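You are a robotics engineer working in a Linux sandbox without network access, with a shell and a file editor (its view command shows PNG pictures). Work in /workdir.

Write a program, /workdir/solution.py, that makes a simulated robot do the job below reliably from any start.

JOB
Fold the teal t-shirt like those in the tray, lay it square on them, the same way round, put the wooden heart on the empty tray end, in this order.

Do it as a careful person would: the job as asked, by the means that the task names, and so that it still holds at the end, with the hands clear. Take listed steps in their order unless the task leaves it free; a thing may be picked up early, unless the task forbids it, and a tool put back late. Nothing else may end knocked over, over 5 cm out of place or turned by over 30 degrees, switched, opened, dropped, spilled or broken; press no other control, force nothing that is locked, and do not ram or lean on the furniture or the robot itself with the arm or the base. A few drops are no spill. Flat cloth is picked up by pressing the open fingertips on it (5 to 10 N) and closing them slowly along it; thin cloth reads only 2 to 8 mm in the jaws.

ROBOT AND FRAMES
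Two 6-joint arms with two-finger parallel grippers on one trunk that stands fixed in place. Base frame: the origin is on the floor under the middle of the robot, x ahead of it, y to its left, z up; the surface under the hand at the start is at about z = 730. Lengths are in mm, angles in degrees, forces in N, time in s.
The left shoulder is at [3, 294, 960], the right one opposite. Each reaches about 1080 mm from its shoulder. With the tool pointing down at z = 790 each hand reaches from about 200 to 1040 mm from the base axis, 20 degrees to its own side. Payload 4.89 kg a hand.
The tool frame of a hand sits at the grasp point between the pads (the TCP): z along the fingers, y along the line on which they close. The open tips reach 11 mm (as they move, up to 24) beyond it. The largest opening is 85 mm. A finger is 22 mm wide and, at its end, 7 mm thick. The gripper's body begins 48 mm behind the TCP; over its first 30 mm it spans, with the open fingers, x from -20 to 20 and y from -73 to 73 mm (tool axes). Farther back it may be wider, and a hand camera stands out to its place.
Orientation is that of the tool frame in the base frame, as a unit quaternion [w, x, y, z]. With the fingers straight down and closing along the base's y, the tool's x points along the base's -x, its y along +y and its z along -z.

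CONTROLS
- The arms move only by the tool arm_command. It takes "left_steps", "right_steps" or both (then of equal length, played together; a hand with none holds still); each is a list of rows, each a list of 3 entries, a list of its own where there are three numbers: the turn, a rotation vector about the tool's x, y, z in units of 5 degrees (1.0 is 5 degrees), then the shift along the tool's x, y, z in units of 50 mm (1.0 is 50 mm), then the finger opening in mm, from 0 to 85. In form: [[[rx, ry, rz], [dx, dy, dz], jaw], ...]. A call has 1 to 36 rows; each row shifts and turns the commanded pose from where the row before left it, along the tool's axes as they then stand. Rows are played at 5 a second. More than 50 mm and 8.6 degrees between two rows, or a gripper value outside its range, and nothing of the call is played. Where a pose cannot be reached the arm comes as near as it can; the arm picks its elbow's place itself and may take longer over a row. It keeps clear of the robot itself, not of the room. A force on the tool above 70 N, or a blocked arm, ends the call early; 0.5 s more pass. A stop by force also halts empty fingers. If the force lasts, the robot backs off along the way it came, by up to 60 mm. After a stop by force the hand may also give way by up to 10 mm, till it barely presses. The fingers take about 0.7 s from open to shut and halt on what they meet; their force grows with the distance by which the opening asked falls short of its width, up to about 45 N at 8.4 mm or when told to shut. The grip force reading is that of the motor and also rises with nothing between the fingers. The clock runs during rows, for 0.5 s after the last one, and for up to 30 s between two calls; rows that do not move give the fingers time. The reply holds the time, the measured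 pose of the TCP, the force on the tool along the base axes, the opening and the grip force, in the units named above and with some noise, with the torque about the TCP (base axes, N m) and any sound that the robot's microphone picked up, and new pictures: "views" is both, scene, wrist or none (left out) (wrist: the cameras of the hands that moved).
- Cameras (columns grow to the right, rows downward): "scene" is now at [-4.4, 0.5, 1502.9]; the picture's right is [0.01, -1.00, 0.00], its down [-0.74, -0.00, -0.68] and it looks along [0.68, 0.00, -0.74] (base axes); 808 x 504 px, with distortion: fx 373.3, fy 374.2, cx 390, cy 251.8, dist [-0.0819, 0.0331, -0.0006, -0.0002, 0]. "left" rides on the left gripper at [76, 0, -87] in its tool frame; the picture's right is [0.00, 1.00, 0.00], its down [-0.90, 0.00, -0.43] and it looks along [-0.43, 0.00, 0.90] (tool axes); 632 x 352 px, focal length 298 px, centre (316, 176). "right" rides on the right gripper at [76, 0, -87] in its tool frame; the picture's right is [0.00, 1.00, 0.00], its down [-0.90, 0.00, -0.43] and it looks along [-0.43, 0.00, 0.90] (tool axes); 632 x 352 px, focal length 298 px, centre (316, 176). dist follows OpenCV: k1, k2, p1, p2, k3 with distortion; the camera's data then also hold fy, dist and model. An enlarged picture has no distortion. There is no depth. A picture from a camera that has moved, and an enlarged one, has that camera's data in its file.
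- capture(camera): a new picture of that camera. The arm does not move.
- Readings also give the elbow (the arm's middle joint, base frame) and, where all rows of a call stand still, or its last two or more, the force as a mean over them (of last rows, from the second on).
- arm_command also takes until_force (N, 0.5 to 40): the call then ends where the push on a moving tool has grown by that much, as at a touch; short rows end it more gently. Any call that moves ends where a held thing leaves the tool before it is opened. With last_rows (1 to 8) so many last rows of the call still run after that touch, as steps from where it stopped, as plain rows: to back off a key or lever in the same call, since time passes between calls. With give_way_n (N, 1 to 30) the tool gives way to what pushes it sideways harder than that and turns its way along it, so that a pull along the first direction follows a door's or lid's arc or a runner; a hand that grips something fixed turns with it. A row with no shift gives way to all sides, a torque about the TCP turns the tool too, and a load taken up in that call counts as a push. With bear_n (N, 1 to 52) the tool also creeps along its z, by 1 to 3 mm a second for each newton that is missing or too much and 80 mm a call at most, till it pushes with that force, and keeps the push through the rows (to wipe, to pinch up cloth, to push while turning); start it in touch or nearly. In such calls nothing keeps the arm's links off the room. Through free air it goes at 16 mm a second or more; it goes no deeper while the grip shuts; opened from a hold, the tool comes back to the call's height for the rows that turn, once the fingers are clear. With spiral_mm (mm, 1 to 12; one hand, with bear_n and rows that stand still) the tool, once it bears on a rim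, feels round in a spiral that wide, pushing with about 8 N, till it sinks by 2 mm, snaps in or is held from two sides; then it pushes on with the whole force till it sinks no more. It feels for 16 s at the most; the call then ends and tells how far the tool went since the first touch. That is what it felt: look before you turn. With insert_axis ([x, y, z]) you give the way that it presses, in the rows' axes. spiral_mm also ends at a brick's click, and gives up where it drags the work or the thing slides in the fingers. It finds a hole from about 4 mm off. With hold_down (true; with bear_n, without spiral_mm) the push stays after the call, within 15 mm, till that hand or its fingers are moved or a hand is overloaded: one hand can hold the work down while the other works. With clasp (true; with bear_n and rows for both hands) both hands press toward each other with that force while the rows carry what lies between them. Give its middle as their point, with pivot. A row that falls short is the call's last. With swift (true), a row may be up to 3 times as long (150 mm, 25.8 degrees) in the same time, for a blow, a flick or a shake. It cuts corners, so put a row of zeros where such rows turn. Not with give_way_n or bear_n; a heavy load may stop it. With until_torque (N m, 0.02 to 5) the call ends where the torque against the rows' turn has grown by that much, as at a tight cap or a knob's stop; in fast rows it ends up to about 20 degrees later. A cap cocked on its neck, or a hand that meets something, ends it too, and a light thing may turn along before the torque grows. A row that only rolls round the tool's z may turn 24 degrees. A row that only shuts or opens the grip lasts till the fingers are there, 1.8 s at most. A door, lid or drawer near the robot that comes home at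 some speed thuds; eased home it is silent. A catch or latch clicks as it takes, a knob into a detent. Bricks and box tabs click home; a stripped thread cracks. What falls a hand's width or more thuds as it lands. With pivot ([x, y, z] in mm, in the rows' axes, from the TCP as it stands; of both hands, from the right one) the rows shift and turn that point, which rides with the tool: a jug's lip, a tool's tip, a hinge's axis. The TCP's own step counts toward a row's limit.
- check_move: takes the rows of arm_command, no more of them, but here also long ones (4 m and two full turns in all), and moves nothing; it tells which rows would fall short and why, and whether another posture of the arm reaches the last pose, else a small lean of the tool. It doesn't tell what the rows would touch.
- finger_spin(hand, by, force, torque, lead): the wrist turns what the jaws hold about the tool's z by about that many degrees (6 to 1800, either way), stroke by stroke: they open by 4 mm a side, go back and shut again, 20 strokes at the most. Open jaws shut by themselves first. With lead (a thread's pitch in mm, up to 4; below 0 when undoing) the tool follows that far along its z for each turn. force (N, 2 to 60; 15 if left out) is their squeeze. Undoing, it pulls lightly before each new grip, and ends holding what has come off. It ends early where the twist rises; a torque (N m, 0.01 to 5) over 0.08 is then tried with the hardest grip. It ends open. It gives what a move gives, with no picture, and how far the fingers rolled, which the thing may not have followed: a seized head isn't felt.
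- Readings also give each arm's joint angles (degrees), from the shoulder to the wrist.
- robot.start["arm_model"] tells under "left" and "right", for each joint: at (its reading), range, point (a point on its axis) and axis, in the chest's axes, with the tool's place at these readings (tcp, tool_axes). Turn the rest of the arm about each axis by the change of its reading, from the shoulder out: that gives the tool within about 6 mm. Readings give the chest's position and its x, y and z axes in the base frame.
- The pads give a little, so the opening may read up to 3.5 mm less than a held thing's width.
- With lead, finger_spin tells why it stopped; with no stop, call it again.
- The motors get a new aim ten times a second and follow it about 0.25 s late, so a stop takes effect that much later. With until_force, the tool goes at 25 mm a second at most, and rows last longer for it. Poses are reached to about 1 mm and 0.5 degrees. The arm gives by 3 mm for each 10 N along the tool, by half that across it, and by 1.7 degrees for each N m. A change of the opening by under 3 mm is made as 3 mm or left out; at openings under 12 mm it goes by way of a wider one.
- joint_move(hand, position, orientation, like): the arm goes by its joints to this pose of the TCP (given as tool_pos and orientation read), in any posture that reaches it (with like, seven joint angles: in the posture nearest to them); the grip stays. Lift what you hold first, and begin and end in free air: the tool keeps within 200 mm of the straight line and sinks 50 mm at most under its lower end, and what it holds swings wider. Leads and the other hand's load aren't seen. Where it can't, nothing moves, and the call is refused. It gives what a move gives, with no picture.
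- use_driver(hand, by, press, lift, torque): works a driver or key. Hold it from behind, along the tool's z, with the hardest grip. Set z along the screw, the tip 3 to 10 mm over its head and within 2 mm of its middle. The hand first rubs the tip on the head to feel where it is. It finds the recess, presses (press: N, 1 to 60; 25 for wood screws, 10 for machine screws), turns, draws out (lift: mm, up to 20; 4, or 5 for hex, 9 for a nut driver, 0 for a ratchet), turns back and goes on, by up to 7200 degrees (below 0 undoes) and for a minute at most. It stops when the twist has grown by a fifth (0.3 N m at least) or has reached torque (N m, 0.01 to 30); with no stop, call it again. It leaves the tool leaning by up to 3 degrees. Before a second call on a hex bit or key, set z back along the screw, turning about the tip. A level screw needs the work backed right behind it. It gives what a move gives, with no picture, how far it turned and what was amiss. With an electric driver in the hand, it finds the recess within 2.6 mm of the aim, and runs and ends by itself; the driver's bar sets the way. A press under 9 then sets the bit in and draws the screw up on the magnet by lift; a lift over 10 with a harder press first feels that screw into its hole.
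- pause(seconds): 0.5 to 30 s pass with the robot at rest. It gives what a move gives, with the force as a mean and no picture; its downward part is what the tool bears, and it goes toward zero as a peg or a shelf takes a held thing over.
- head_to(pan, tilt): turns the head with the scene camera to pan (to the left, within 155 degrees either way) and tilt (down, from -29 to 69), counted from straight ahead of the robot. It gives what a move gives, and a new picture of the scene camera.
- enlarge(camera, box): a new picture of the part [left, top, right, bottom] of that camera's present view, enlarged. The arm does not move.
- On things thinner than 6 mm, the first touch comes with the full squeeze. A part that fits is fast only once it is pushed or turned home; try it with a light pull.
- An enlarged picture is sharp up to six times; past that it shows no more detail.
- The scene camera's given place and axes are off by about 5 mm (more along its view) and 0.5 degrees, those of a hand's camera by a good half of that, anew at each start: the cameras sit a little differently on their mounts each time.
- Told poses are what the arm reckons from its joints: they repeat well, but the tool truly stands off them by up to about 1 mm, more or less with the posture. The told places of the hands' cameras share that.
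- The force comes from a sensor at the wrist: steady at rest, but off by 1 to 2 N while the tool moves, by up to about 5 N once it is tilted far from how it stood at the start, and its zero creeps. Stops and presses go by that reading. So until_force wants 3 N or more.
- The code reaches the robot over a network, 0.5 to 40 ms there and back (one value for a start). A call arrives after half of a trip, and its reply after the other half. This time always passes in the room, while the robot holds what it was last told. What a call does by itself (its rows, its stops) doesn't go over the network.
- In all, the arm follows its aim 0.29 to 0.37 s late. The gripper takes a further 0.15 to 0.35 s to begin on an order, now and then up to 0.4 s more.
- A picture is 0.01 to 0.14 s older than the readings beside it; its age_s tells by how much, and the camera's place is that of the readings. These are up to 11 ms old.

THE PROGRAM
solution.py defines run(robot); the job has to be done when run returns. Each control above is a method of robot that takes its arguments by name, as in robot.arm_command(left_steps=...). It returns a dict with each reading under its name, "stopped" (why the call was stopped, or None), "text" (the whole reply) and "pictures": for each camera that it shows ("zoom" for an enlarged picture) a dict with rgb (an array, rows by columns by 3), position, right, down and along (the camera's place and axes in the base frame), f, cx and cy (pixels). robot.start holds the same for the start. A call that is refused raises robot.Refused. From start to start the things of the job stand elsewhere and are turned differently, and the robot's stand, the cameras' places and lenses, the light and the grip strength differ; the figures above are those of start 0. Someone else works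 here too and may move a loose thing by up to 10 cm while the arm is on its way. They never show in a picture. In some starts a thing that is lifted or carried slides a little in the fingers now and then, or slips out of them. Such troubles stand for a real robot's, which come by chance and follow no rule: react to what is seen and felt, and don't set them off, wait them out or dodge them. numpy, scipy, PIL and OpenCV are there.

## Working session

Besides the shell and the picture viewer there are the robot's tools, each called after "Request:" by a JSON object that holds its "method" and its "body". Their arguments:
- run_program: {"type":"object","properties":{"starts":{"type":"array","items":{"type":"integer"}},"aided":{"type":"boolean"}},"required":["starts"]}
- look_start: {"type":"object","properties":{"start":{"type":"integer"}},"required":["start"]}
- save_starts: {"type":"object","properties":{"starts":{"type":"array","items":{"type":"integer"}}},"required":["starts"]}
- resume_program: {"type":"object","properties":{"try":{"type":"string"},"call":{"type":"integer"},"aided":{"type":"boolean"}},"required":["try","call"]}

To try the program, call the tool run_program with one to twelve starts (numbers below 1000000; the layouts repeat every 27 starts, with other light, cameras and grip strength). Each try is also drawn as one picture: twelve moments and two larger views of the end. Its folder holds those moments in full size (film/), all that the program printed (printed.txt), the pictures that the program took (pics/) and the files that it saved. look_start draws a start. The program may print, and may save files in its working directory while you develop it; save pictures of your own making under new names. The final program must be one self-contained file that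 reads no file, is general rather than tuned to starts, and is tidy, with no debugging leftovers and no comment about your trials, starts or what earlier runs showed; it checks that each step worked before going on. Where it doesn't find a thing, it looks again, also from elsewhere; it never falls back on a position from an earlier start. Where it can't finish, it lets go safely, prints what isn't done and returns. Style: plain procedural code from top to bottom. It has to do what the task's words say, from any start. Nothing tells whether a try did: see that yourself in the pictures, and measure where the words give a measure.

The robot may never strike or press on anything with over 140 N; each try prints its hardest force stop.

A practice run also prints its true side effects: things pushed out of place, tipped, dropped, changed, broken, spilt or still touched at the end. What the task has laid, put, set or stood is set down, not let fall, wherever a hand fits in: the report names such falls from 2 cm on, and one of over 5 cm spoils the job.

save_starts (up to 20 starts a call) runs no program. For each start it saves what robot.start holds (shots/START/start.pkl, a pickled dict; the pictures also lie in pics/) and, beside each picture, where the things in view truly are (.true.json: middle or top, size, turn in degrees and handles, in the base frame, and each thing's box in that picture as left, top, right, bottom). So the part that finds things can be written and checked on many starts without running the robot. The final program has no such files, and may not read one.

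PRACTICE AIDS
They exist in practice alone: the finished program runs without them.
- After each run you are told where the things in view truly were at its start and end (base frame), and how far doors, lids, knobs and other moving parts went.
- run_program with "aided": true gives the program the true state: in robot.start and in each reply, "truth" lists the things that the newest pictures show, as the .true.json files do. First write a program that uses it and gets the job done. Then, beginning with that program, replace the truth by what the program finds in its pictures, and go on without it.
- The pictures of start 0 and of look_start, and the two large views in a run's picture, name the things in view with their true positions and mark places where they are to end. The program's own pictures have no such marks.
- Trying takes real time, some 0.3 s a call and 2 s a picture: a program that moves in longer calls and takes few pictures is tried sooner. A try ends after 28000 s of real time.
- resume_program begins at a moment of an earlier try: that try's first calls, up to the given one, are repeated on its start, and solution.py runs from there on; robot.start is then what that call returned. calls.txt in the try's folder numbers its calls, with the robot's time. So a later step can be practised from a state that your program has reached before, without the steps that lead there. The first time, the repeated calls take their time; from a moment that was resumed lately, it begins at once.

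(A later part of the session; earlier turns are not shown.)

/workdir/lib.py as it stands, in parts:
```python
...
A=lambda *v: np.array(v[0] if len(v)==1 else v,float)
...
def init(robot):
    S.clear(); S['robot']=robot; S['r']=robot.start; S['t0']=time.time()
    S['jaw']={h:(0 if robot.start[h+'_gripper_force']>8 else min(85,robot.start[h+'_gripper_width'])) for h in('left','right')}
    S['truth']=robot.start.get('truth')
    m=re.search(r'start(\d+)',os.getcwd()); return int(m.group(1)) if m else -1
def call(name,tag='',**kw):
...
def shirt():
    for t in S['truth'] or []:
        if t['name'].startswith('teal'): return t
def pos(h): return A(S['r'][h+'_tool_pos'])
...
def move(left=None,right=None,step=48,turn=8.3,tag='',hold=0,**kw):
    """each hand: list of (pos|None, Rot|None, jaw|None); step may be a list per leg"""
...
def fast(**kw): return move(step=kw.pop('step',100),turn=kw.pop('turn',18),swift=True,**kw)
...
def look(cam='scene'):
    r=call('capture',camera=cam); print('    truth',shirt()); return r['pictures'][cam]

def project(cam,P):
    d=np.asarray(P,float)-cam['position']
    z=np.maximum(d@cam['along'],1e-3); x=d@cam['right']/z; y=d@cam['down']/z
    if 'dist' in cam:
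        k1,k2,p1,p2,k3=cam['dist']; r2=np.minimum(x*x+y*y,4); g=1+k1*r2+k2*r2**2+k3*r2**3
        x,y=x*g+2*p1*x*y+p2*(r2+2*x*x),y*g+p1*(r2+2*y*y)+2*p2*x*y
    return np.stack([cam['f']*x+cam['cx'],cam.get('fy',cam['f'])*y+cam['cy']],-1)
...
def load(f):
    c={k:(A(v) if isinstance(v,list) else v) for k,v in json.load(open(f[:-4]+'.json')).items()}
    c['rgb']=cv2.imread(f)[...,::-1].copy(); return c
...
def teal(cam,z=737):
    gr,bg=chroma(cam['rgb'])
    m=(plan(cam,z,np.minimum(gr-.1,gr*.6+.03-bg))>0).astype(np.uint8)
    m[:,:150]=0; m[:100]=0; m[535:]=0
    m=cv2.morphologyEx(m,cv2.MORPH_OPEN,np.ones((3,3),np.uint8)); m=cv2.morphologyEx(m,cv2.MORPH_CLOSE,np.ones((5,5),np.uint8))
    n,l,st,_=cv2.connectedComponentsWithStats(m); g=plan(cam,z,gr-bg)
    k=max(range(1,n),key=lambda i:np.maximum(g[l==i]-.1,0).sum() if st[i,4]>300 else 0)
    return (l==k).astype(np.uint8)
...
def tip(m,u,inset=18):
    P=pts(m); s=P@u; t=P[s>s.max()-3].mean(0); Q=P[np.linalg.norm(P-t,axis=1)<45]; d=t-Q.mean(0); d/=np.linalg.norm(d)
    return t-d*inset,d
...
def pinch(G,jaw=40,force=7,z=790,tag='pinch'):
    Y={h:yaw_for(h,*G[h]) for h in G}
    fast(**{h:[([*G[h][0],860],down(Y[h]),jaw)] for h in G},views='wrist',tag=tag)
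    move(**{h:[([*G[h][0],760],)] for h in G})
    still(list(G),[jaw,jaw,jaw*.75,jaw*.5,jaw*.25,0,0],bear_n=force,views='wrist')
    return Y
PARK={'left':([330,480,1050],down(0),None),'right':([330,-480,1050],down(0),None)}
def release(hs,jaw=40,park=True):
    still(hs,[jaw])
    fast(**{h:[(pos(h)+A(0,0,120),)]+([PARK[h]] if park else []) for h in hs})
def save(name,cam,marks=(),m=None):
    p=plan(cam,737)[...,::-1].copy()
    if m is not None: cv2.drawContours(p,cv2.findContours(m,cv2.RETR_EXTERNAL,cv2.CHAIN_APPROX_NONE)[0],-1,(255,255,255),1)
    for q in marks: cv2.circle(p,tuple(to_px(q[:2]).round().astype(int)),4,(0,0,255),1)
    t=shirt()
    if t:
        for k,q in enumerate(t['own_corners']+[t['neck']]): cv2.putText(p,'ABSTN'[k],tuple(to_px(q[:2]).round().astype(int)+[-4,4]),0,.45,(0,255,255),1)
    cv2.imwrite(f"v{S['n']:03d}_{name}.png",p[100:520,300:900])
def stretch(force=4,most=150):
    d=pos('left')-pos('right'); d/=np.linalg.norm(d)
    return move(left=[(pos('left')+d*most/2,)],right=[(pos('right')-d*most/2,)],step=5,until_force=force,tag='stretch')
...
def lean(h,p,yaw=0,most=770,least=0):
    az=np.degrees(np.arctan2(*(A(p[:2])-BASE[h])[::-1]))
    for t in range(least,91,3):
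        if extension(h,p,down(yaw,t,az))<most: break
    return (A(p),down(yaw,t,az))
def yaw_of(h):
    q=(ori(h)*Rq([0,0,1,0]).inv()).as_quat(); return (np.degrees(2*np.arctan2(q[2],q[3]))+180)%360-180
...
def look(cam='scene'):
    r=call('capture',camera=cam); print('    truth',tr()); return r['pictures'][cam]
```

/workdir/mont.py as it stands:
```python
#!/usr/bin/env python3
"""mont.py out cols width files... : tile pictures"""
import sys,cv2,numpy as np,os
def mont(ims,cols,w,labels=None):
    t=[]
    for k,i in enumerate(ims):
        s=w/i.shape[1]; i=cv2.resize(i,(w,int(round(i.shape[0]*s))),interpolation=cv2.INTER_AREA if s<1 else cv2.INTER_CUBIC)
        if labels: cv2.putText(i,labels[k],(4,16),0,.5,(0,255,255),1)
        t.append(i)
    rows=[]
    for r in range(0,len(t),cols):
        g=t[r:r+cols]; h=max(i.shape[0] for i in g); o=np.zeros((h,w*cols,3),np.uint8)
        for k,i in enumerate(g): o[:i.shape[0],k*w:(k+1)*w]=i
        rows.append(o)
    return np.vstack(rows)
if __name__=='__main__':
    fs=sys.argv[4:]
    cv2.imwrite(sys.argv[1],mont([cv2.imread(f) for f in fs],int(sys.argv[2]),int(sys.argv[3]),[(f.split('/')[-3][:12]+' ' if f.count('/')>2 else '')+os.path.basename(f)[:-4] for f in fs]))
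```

View /workdir/tmp/a.png

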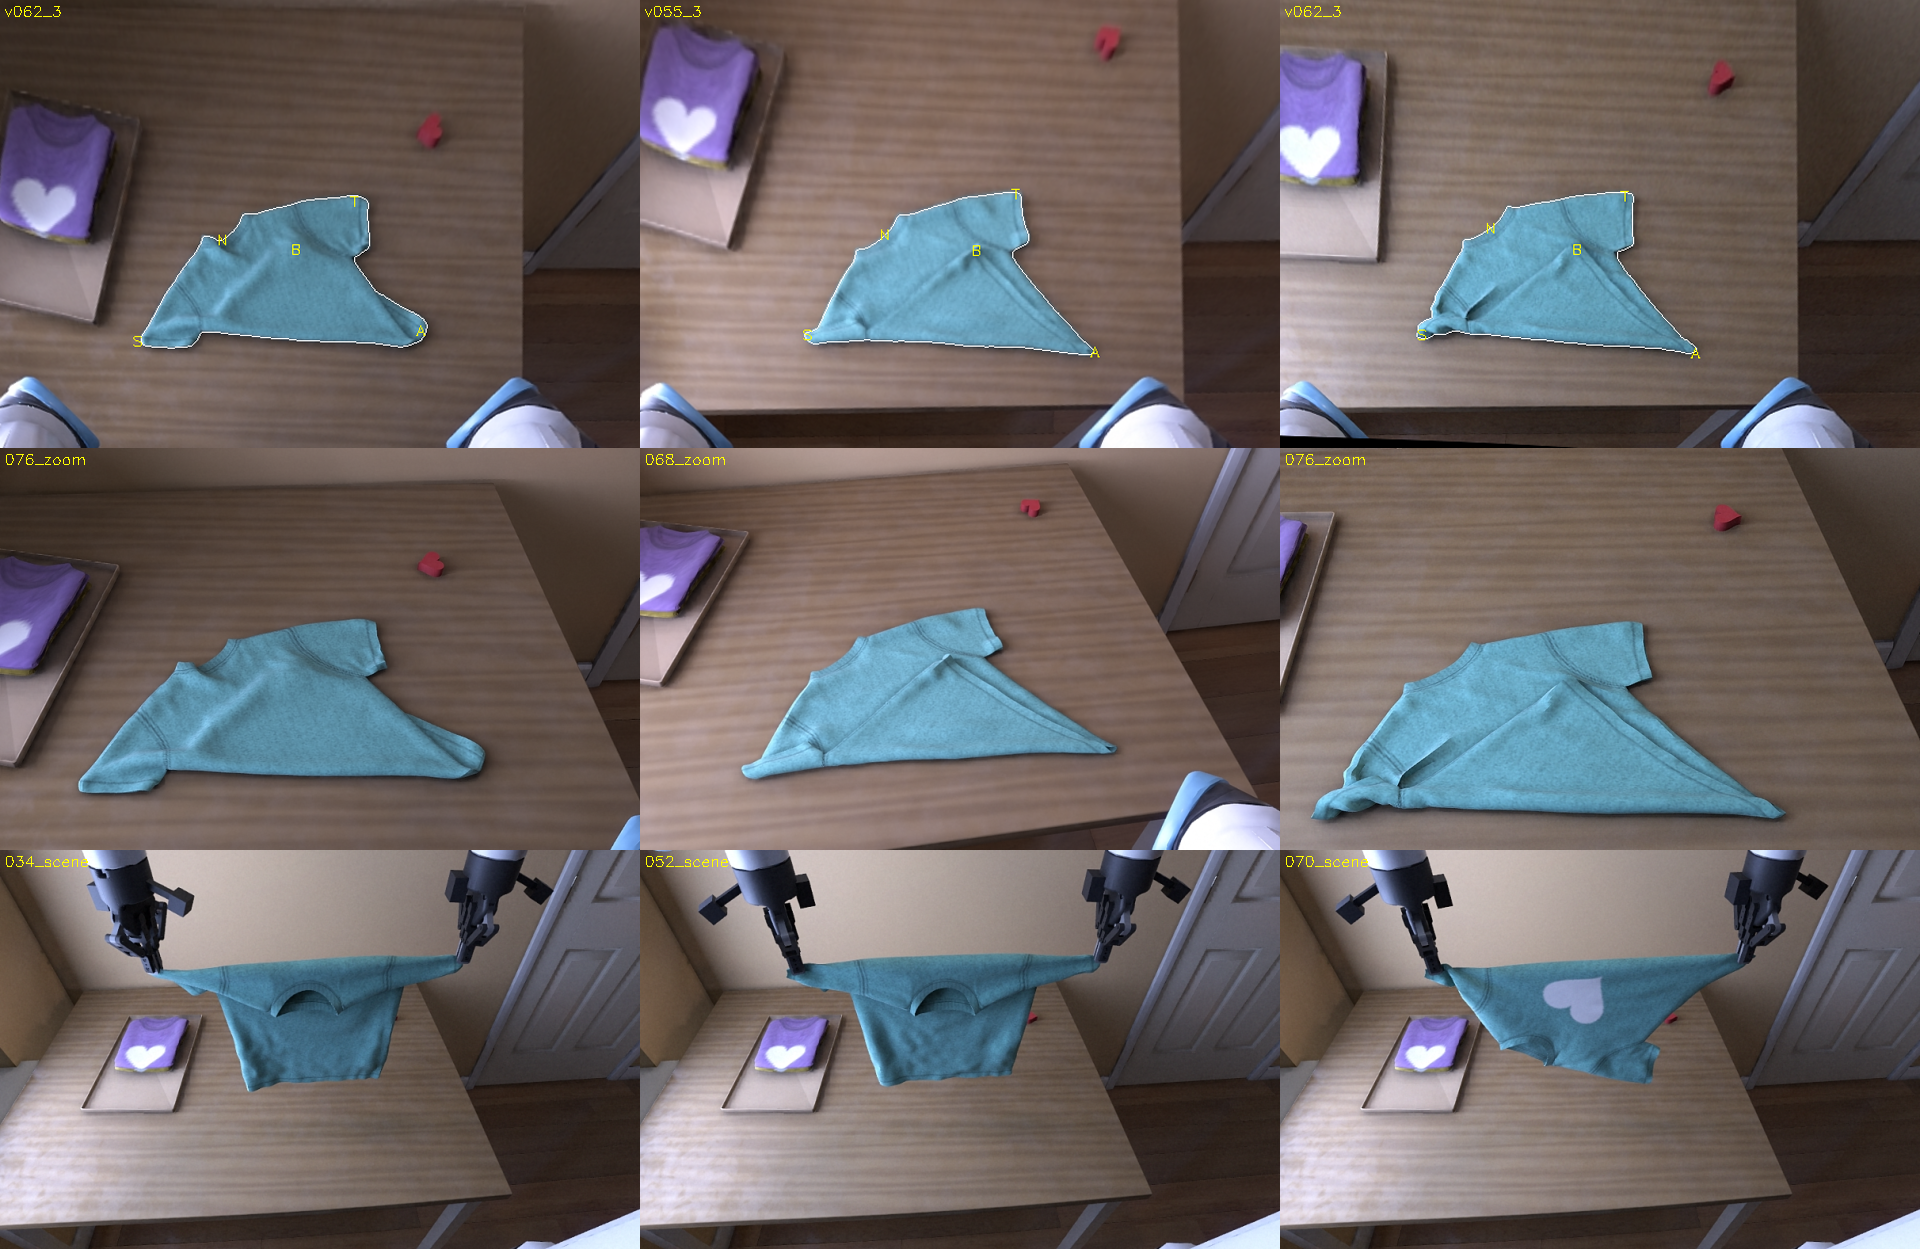

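```bash
cd /workdir; cat > solution.py <<'E'
import sys; sys.path.insert(0,'/workdir')
from lib import *
SG={'left':1,'right':-1}; OT={'left':'right','right':'left'}
def two(pts2,close,xc,yc,away,hang,jaw,name):
    pts2=sorted(pts2,key=lambda p:-p[1]); L=np.linalg.norm(pts2[0]-pts2[1])
    a=np.degrees(np.arctan2(*(pts2[0]-pts2[1])[::-1]))-90
    G={g:(p,close) for g,p in zip(SG,pts2)}
    Y=pinch(G,jaw=jaw); Y={g:Y[g]-a for g in SG}
    move(**{g:[([*G[g][0],880],),lean(g,[xc,yc+SG[g]*L/2,730+hang+80],Y[g])] for g in SG})
    stretch(3,60); L2=np.linalg.norm(pos('left')-pos('right'))-4; print('L',L,L2); L=L2
    look()
    s=1 if away else -1; x1=xc+s*hang/2+s*10
    move(**{g:[lean(g,[x,yc+SG[g]*L/2,z],Y[g]) for x,z in((x1-s*(hang+50),730+hang+40),(x1-s*70,790),(x1,765))] for g in SG})
    release(['left','right'])
    cam=look(); m=teal(cam); save(name,cam,[],m)
    u=project(cam,[[xc+a,yc+b,735] for a in(-260,260) for b in(-300,300)])
    call('enlarge',camera='scene',box=[int(v) for v in (*np.maximum(u.min(0),0),*np.minimum(u.max(0),[807,503]))])
@logged
def run(robot):
    st=init(robot); c=A(shirt()['centre']); yc=c[1]+290; xc=520
    fast(left=[PARK['left']],right=[PARK['right']])
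    cam=call('head_to',pan=np.degrees(np.arctan2(yc,700)),tilt=45)['pictures']['scene']; m=teal(cam)
    p,d=tip(m,A(-1,0)); save('0',cam,[p],m)
    pinch({'right':(p,A(-d[1],d[0]))})
    h='right'
    for k in range(2):
        s=SG[h]; y=yaw_of(h); L=(400,500)[k]
        move(**{h:[([*pos(h)[:2],900],),lean(h,[xc,yc-s*180,790+L],y),lean(h,[xc,yc-s*180+s*(L-60),790],y),lean(h,[xc,yc+s*(L-180),775],y)]})
        cam=look(); m=teal(cam); p,d=tip(m,A(0,-s),18); save('1',cam,[p],m)
        o=OT[h]
        pinch({o:(p,A(-d[1],d[0]))},jaw=40)
        if k==0: release([h])
        h=o
    L=np.linalg.norm(pos('left')-pos('right'))-10; Y={g:yaw_of(g) for g in SG}
    move(**{g:[lean(g,[xc+100,yc+SG[g]*L/2,1150],Y[g])] for g in SG})
    stretch(); L=np.linalg.norm(pos('left')-pos('right'))-10; print('L',L)
    look()
    move(**{g:[lean(g,[x,yc+SG[g]*L/2,z],Y[g]) for x,z in((720,1080),(480,790),(430,770))] for g in SG})
    release(['left','right'])
    cam=look(); m=teal(cam); save('2',cam,[],m)
    t=shirt(); _,_,P,Q=A(t['own_corners'])[:,:2]; N=A(t['neck'])[:2]
    e=(P-Q)/np.linalg.norm(P-Q); u=A(-e[1],e[0]); u*=np.sign(u@(N-P))
    w,dn={0:(120,36),1:(140,46),2:(95,26)}[st%3]
    two([N+e*s*w-u*dn for s in(1,-1)],u,590,yc,st%2,400,40,'3')
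    t=shirt(); P,Q,_,_=A(t['own_corners'])[:,:2]; N=A(t['neck'])[:2]
    e=(P-Q)/np.linalg.norm(P-Q); u=A(-e[1],e[0]); u*=np.sign(u@(N-P))
    two([P-e*16+u*15,Q+e*16+u*15],u,590,yc,st%2,400,40,'4')
E
```

```text
(no output)
```

Request:
{"method": "run_program", "body": {"starts": [0,1,5,7,9,20], "aided": true}}

```text
start 0: the program ran to its end; ended at 100 s after 46 calls; force stops 0; side effects: none; picture: runs/008_start0/film.png
truly, at the start (base frame, mm): teal t-shirt middle [612.0, -378.0, 763.0], its own corners (two of the hem, then the upper outer ends) [[533.0, -326.0, 732.0], [709.0, -305.0, 735.0], [680.0, -374.0, 731.0], [590.0, -381.0, 731.0]], the middle of its top edge [677.0, -396.0, 732.0], 18% lying open; wooden heart middle [857.0, -383.0, 739.0], turned 137.0 degrees; empty tray end top [609.0, 401.0, 734.0], turned -98.0 degrees
truly, at the end (base frame, mm): teal t-shirt middle [566.0, -73.0, 734.0], its own corners (two of the hem, then the upper outer ends) [[366.0, -231.0, 756.0], [349.0, 59.0, 748.0], [672.0, 171.0, 736.0], [649.0, -230.0, 731.0]], the middle of its top edge [767.0, -67.0, 732.0], 95% lying open; wooden heart middle [857.0, -383.0, 739.0], turned 137.0 degrees; empty tray end top [609.0, 401.0, 734.0], turned -98.0 degrees

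start 1: the program ran to its end; ended at 111 s after 46 calls; force stops 0; side effects: none; picture: runs/008_start1/film.png
truly, at the start (base frame, mm): teal t-shirt middle [632.0, -300.0, 763.0], its own corners (two of the hem, then the upper outer ends) [[564.0, -233.0, 732.0], [741.0, -245.0, 735.0], [700.0, -308.0, 731.0], [610.0, -299.0, 731.0]], the middle of its top edge [692.0, -329.0, 732.0], 18% lying open; wooden heart middle [789.0, -288.0, 739.0], turned -173.0 degrees; empty tray end top [527.0, 434.0, 734.0], turned -103.0 degrees; folded purple t-shirt middle [696.0, 390.0, 765.0], turned -102.0 degrees
truly, at the end (base frame, mm): teal t-shirt middle [616.0, -1.0, 734.0], its own corners (two of the hem, then the upper outer ends) [[780.0, -171.0, 743.0], [787.0, 136.0, 753.0], [506.0, 237.0, 738.0], [506.0, -233.0, 738.0]], the middle of its top edge [425.0, 9.0, 732.0], 89% lying open; wooden heart middle [789.0, -288.0, 739.0], turned -173.0 degrees; empty tray end top [527.0, 434.0, 734.0], turned -103.0 degrees

start 5: the program ran to its end; ended at 102 s after 46 calls; force stops 0; side effects: none; picture: runs/008_start5/film.png
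truly, at the start (base frame, mm): teal t-shirt middle [662.0, -310.0, 763.0], its own corners (two of the hem, then the upper outer ends) [[594.0, -244.0, 732.0], [770.0, -254.0, 735.0], [730.0, -317.0, 731.0], [640.0, -309.0, 731.0]], the middle of its top edge [723.0, -338.0, 732.0], 18% lying open; wooden heart middle [887.0, -326.0, 739.0], turned -15.0 degrees; empty tray end top [631.0, 433.0, 734.0], turned -93.0 degrees
truly, at the end (base frame, mm): teal t-shirt middle [628.0, -36.0, 735.0], its own corners (two of the hem, then the upper outer ends) [[794.0, -171.0, 740.0], [781.0, 128.0, 749.0], [502.0, 191.0, 732.0], [595.0, -181.0, 731.0]], the middle of its top edge [439.0, -54.0, 732.0], 82% lying open; wooden heart middle [887.0, -326.0, 739.0], turned -15.0 degrees; empty tray end top [631.0, 433.0, 734.0], turned -93.0 degrees

start 7: the program ran to its end; ended at 99 s after 46 calls; force stops 0; side effects: none; picture: runs/008_start7/film.png
truly, at the start (base frame, mm): teal t-shirt middle [595.0, -366.0, 763.0], its own corners (two of the hem, then the upper outer ends) [[543.0, -287.0, 732.0], [713.0, -335.0, 735.0], [660.0, -388.0, 731.0], [575.0, -360.0, 731.0]], the middle of its top edge [649.0, -407.0, 732.0], 19% lying open; wooden heart middle [935.0, -370.0, 739.0], turned -175.0 degrees; empty tray end top [609.0, 391.0, 734.0], turned -100.0 degrees; folded purple t-shirt middle [781.0, 355.0, 765.0], turned -99.0 degrees; gift tray middle [732.0, 368.0, 738.0], turned -100.0 degrees
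truly, at the end (base frame, mm): teal t-shirt middle [617.0, -54.0, 733.0], its own corners (two of the hem, then the upper outer ends) [[840.0, -220.0, 748.0], [837.0, 91.0, 746.0], [505.0, 188.0, 734.0], [509.0, -285.0, 742.0]], the middle of its top edge [423.0, -44.0, 732.0], 98% lying open; wooden heart middle [935.0, -370.0, 739.0], turned -175.0 degrees; empty tray end top [609.0, 391.0, 734.0], turned -100.0 degrees

start 9: the program ran to its end; ended at 101 s after 46 calls; force stops 0; side effects: none; picture: runs/008_start9/film.png
truly, at the start (base frame, mm): teal t-shirt middle [572.0, -428.0, 763.0], its own corners (two of the hem, then the upper outer ends) [[492.0, -378.0, 732.0], [666.0, -351.0, 735.0], [640.0, -421.0, 731.0], [551.0, -432.0, 731.0]], the middle of its top edge [638.0, -444.0, 732.0], 18% lying open; wooden heart middle [816.0, -322.0, 739.0], turned 22.0 degrees; empty tray end top [637.0, 329.0, 734.0], turned -69.0 degrees; gift tray middle [753.0, 374.0, 738.0], turned -69.0 degrees
truly, at the end (base frame, mm): teal t-shirt middle [584.0, -288.0, 742.0], its own corners (two of the hem, then the upper outer ends) [[487.0, -351.0, 731.0], [505.0, -273.0, 731.0], [468.0, -198.0, 741.0], [728.0, -325.0, 731.0]], the middle of its top edge [724.0, -203.0, 732.0], 48% lying open; wooden heart middle [823.0, -322.0, 739.0], turned 21.0 degrees; empty tray end top [637.0, 329.0, 734.0], turned -69.0 degrees

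start 20: the program ran to its end; ended at 103 s after 46 calls; force stops 0; side effects: none; picture: runs/008_start20/film.png
truly, at the start (base frame, mm): teal t-shirt middle [725.0, -312.0, 763.0], its own corners (two of the hem, then the upper outer ends) [[641.0, -269.0, 732.0], [813.0, -229.0, 735.0], [792.0, -301.0, 731.0], [704.0, -318.0, 731.0]], the middle of its top edge [791.0, -323.0, 732.0], 18% lying open; wooden heart middle [874.0, -349.0, 739.0], turned -176.0 degrees; empty tray end top [676.0, 455.0, 734.0], turned -99.0 degrees; folded purple t-shirt middle [848.0, 424.0, 765.0], turned -97.0 degrees; gift tray middle [800.0, 436.0, 738.0], turned -99.0 degrees; folded yellow t-shirt middle [858.0, 420.0, 744.0], turned -100.0 degrees
truly, at the end (base frame, mm): teal t-shirt middle [555.0, -33.0, 733.0], its own corners (two of the hem, then the upper outer ends) [[351.0, -167.0, 745.0], [347.0, 118.0, 747.0], [668.0, 209.0, 733.0], [671.0, -268.0, 737.0]], the middle of its top edge [752.0, -25.0, 732.0], 97% lying open; wooden heart middle [874.0, -349.0, 739.0], turned -176.0 degrees; empty tray end top [676.0, 455.0, 734.0], turned -99.0 degrees
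```

```bash
cd /workdir; for d in runs/008*; do echo $d; grep -E 'truth|^L|Error' $d/log.txt | tail -9| cut -c1-170; done; cd runs; python3 ../mont.py ../tmp/a.png 6 330 008*/v*_2.png 008*/v*_3.png 008*/v*_4.png
```

```text
runs/008_start0
L 529.712988541132
    truth open 0.14 A[ 616 -366 1112] B[605 -92 960] S[ 610  208 1118] T[ 624 -199  868] N[622  43 940]
    truth open 0.66 A[ 429 -366  733] B[ 573 -103  731] S[410 171 739] T[ 701 -196  733] N[600  38 732]
L 239.99999999999991 269.02523692874985
    truth open 0.15 A[ 535 -258  828] B[586  20 833] S[ 592  138 1145] T[ 634 -266 1100] N[ 624 -103 1175]
    truth open 0.82 A[ 725 -278  736] B[725  16 732] S[407 138 738] T[ 464 -260  755] N[378 -89 749]
L 262.0 284.3043357287573
    truth open 0.12 A[ 598 -254 1183] B[ 592   73 1185] S[602  96 852] T[ 529 -226  851] N[586 -67 783]
    truth open 0.95 A[ 366 -231  756] B[349  59 748] S[672 171 736] T[ 649 -230  731] N[767 -67 732]
runs/008_start1
L 531.5083563528822
    truth open 0.13 A[ 622 -289 1114] B[599 -21 965] S[ 618  282 1117] T[ 619 -119  869] N[623 123 946]
    truth open 0.64 A[ 434 -292  734] B[580 -35 731] S[420 222 752] T[ 702 -119  737] N[595 115 732]
L 280.00000000000006 313.60459694406194
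    truth open 0.15 A[ 556 -197  836] B[590  85 826] S[ 570  219 1138] T[ 582 -248 1125] N[ 627  -16 1181]
    truth open 0.92 A[ 462 -209  738] B[445  92 742] S[760 226 739] T[ 781 -250  731] N[859  -2 732]
L 269.4796842243271 299.82503188512953
    truth open 0.11 A[ 592 -181 1181] B[ 587  159 1191] S[552 158 855] T[ 563 -157  850] N[577  17 800]
    truth open 0.89 A[ 780 -171  743] B[787 136 753] S[506 237 738] T[ 506 -233  738] N[425   9 732]
runs/008_start20
L 481.12117649313393
    truth open 0.15 A[ 630 -179  848] B[638 103 830] S[ 621  232 1122] T[ 619 -277 1121] N[ 598  -19 1058]
    truth open 0.73 A[ 715 -176  740] B[707 123 741] S[404 192 736] T[ 424 -275  738] N[470 -35 732]
L 190.0 197.53545593765878
    truth open 0.16 A[ 621 -154  926] B[634 101 925] S[ 579  145 1088] T[ 573 -195 1080] N[ 598  -18 1140]
    truth open 0.64 A[ 642 -169  736] B[643 122 742] S[441 158 739] T[ 465 -217  738] N[433 -16 732]
L 259.00171820798585 280.80228229422596
    truth open 0.12 A[ 591 -181 1187] B[ 591  138 1191] S[604 137 849] T[ 605 -202  859] N[578 -28 795]
    truth open 0.97 A[ 351 -167  745] B[347 118 747] S[668 209 733] T[ 671 -268  737] N[752 -25 732]
runs/008_start5
L 485.4126966479563
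    truth open 0.13 A[ 632 -192  849] B[614 106 838] S[ 627  245 1127] T[ 622 -270 1115] N[ 622  -16 1052]
    truth open 0.72 A[ 717 -198  734] B[698  89 739] S[405 200 733] T[ 431 -270  736] N[502 -28 732]
L 190.0 204.01730697228055
    truth open 0.15 A[ 620 -159  955] B[596  83 955] S[ 566  170 1071] T[ 617 -217 1084] N[ 599  -21 1176]
    truth open 0.49 A[ 621 -170  732] B[588  93 732] S[716 200 734] T[ 726 -247  736] N[801 -26 736]
L 233.06225683789833 272.00188405154046
    truth open 0.12 A[ 588 -175 1180] B[ 588  137 1186] S[571 131 849] T[ 654 -209  878] N[601 -48 807]
    truth open 0.82 A[ 794 -171  740] B[781 128 749] S[502 191 732] T[ 595 -181  731] N[439 -54 732]
runs/008_start7
L 528.5045310858582
    truth open 0.14 A[ 618 -360 1135] B[593 -96 971] S[ 626  217 1134] T[ 608 -161  858] N[620  71 956]
    truth open 0.65 A[ 422 -360  740] B[ 560 -107  731] S[360 166 740] T[ 698 -155  735] N[577  66 732]
L 280.0 300.701640953901
    truth open 0.14 A[ 552 -251  823] B[575  22 822] S[ 571  150 1120] T[ 634 -260 1125] N[ 619  -77 1188]
    truth open 0.91 A[ 453 -275  741] B[441  29 739] S[752 162 739] T[ 771 -267  731] N[853 -67 732]
L 272.2367499169027 303.2059406977671
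    truth open 0.09 A[ 591 -249 1189] B[ 590   92 1191] S[549  98 850] T[ 577 -228  851] N[594 -49 790]
    truth open 0.98 A[ 840 -220  748] B[837  91 746] S[505 188 734] T[ 509 -285  742] N[423 -44 732]
runs/008_start9
L 479.5134114608097
    truth open 0.18 A[ 627 -417 1127] B[ 632 -177  958] S[ 623  107 1120] T[ 658 -168  967] N[ 633   48 1115]
    truth open 0.42 A[ 426 -401  738] B[ 605 -174  732] S[432 109 740] T[ 611 -162  745] N[459  48 753]
L 239.99999999999994 297.00112956598684
    truth open 0.11 A[ 634 -380  794] B[ 569 -276  732] S[ 585 -234  833] T[ 643 -261 1093] N[ 574 -237 1092]
    truth open 0.48 A[ 487 -351  731] B[ 505 -273  731] S[ 468 -198  741] T[ 728 -325  731] N[ 724 -203  732]
L 48.049984384758034 147.63254927620258
    truth open 0.48 A[ 487 -351  731] B[ 505 -273  731] S[ 468 -198  741] T[ 728 -325  731] N[ 724 -203  732]
    truth open 0.48 A[ 487 -351  731] B[ 505 -273  731] S[ 468 -198  741] T[ 728 -325  731] N[ 724 -203  732]
```

View /workdir/tmp/a.png

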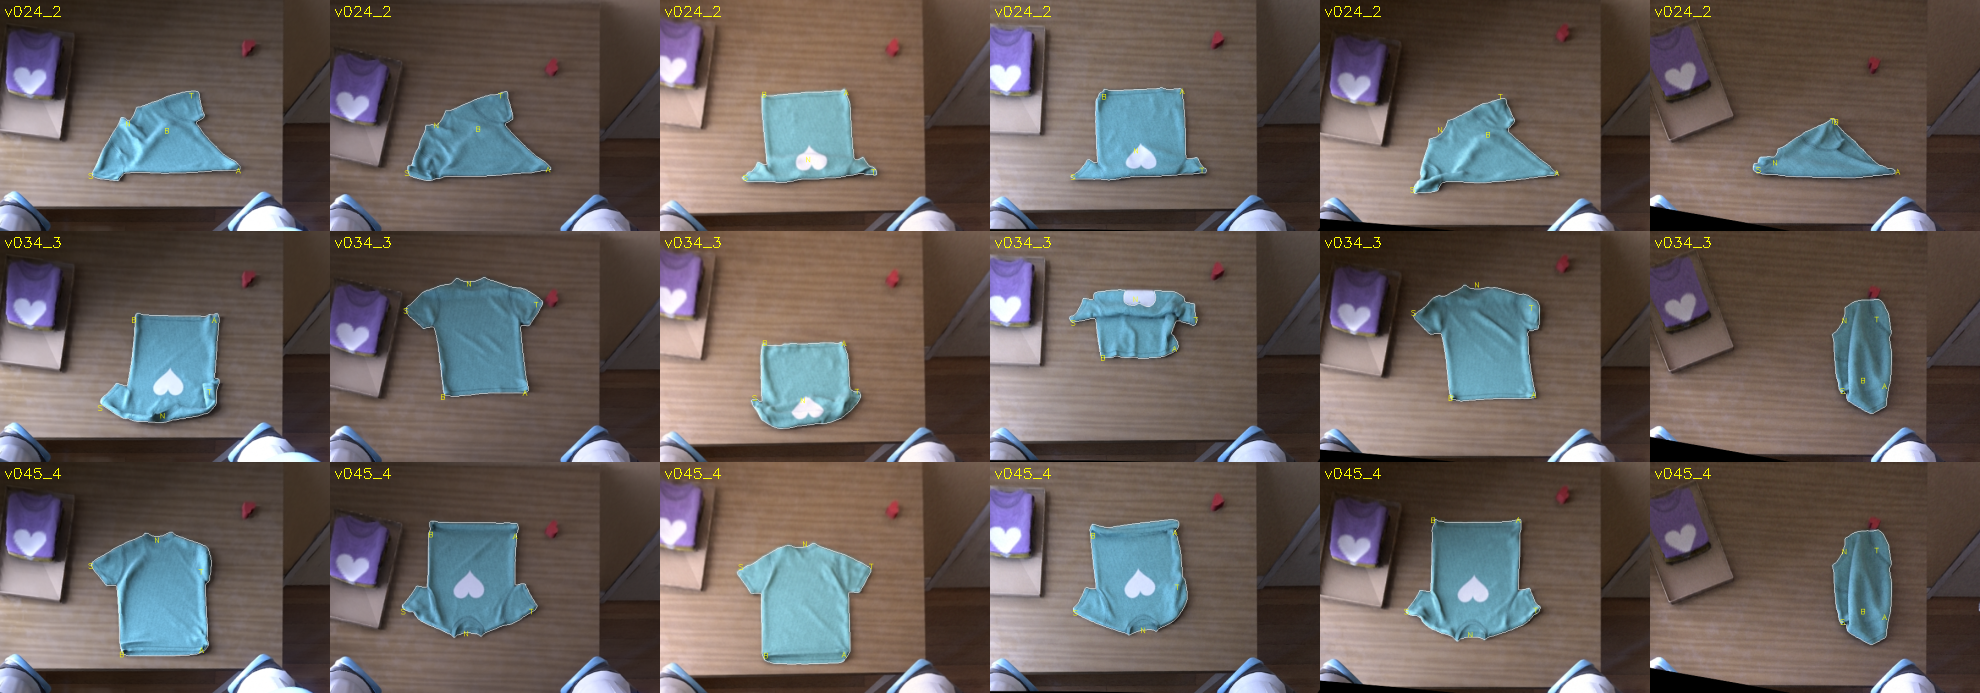

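```bash
cd /workdir/runs; python3 ../mont.py ../tmp/a.png 3 640 008_start{0,1,7}/pics/*zoom.png $(ls 008_start0/pics/*_scene.png | sed -n '7p;9p') $(ls 008_start1/pics/*_scene.png | sed -n '7p')
```

```text
(no output)
```

View /workdir/tmp/a.png

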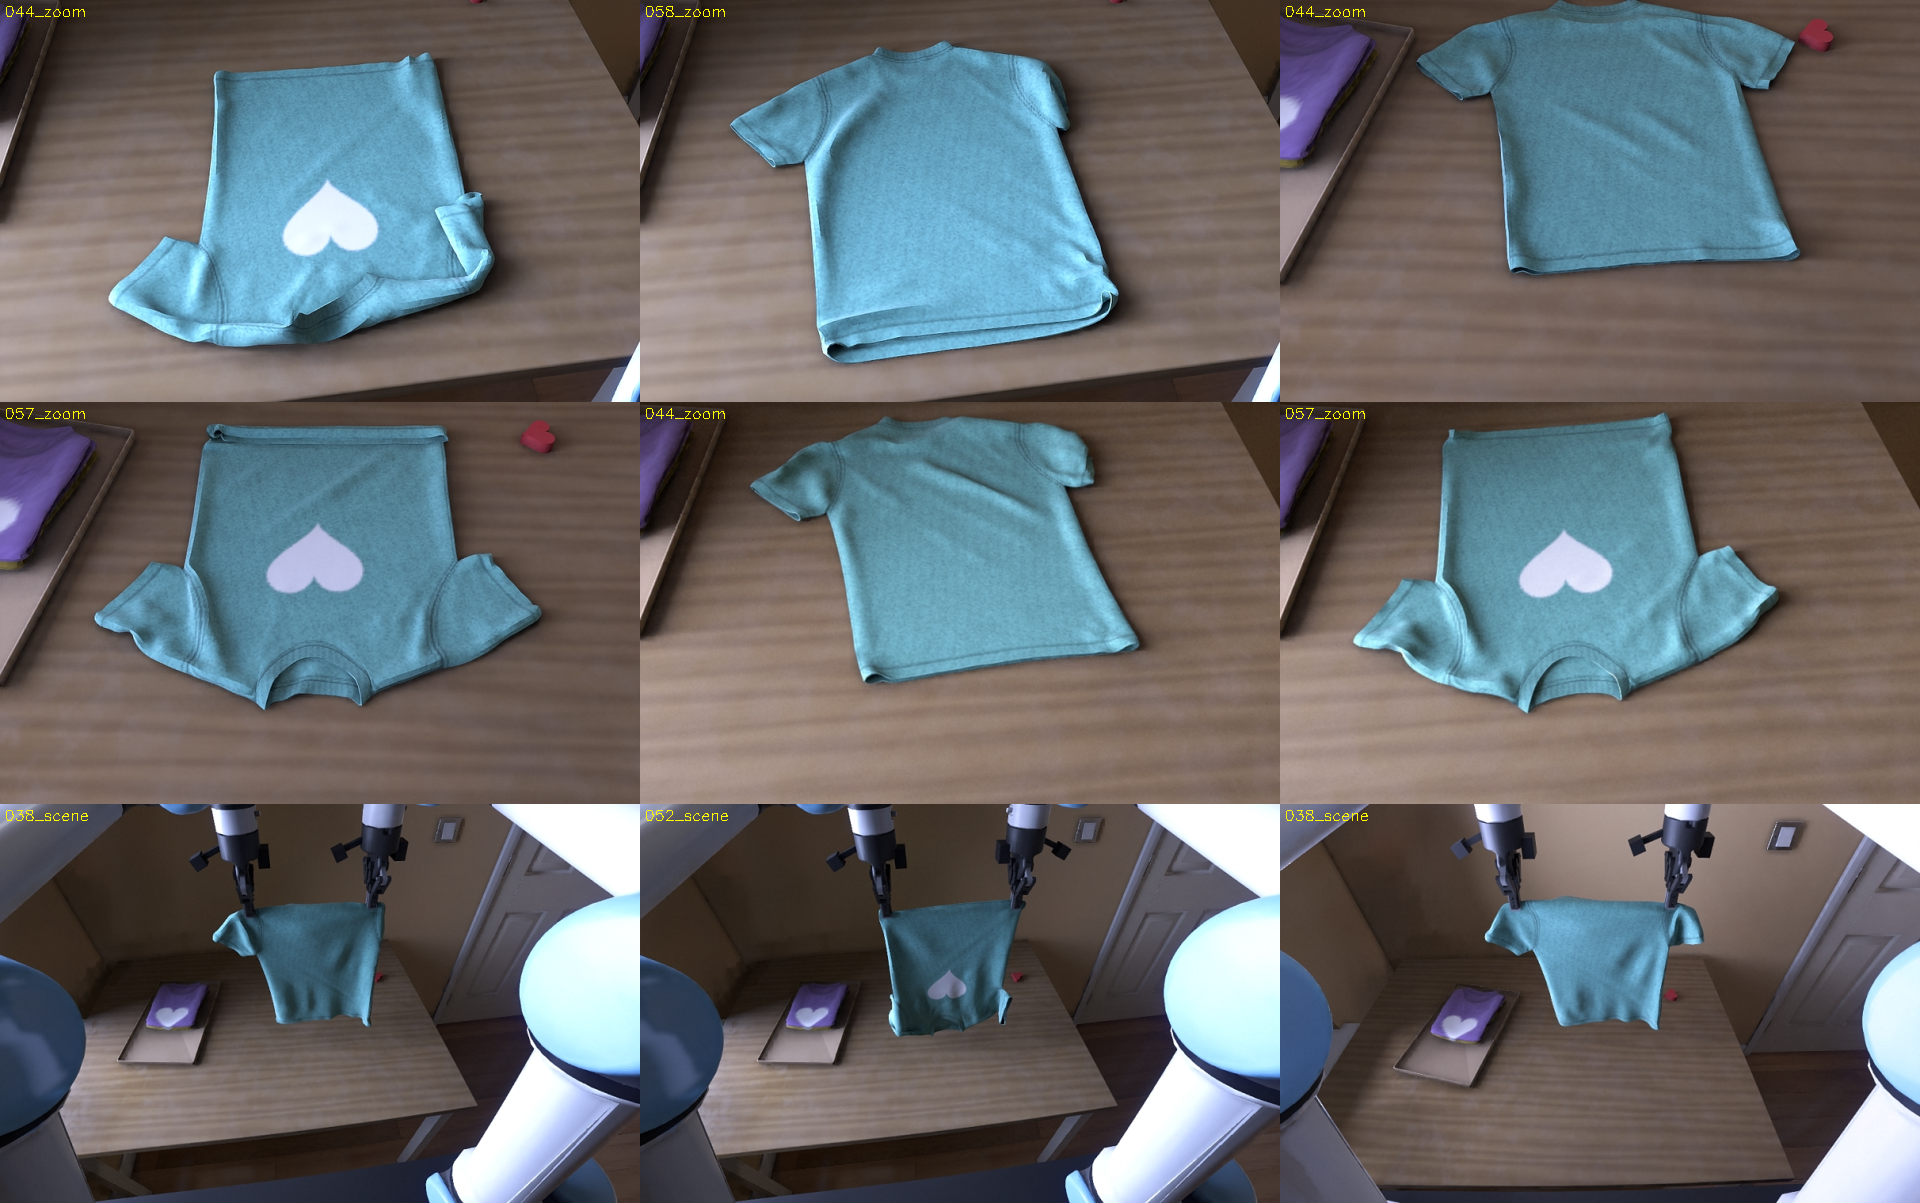

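```bash
cd /workdir; cat > tmp/m.py <<'E'
import sys,glob; sys.path.insert(0,'/workdir')
from lib import *
ims=[]
for d,k,a,b,n in (('008_start7',1,(840,-220),(837,91),(423,-44)),('008_start20',1,(351,-167),(347,118),(752,-25)),('008_start1',0,(462,-209),(445,92),(859,-2))):
    cam=load(sorted(glob.glob(f'runs/{d}/pics/*zoom.png'))[k])
    mid=(A(a)+A(b))/2; u=A(n)-mid; u/=np.linalg.norm(u); e=A(u[1],-u[0])
    r,c=np.mgrid[:500,:600]; P=A(n)+(50-r)[...,None]*u+(c-300)[...,None]*e
    uv=project(cam,np.dstack([P,np.full(r.shape,733.)])).astype(np.float32)
    im=cv2.remap(cam['rgb'],uv[...,0],uv[...,1],cv2.INTER_LINEAR)[...,::-1].copy()
    for x in range(0,600,50): cv2.line(im,(x,0),(x,500),(0,255,255) if x!=300 else (0,0,255),1)
    for y in range(0,500,50): cv2.line(im,(0,y),(600,y),(0,255,255) if y!=50 else (0,0,255),1)
    ims.append(im)
cv2.imwrite('tmp/a.png',np.hstack(ims))
E
python3 tmp/m.py
```

```text
(no output)
```

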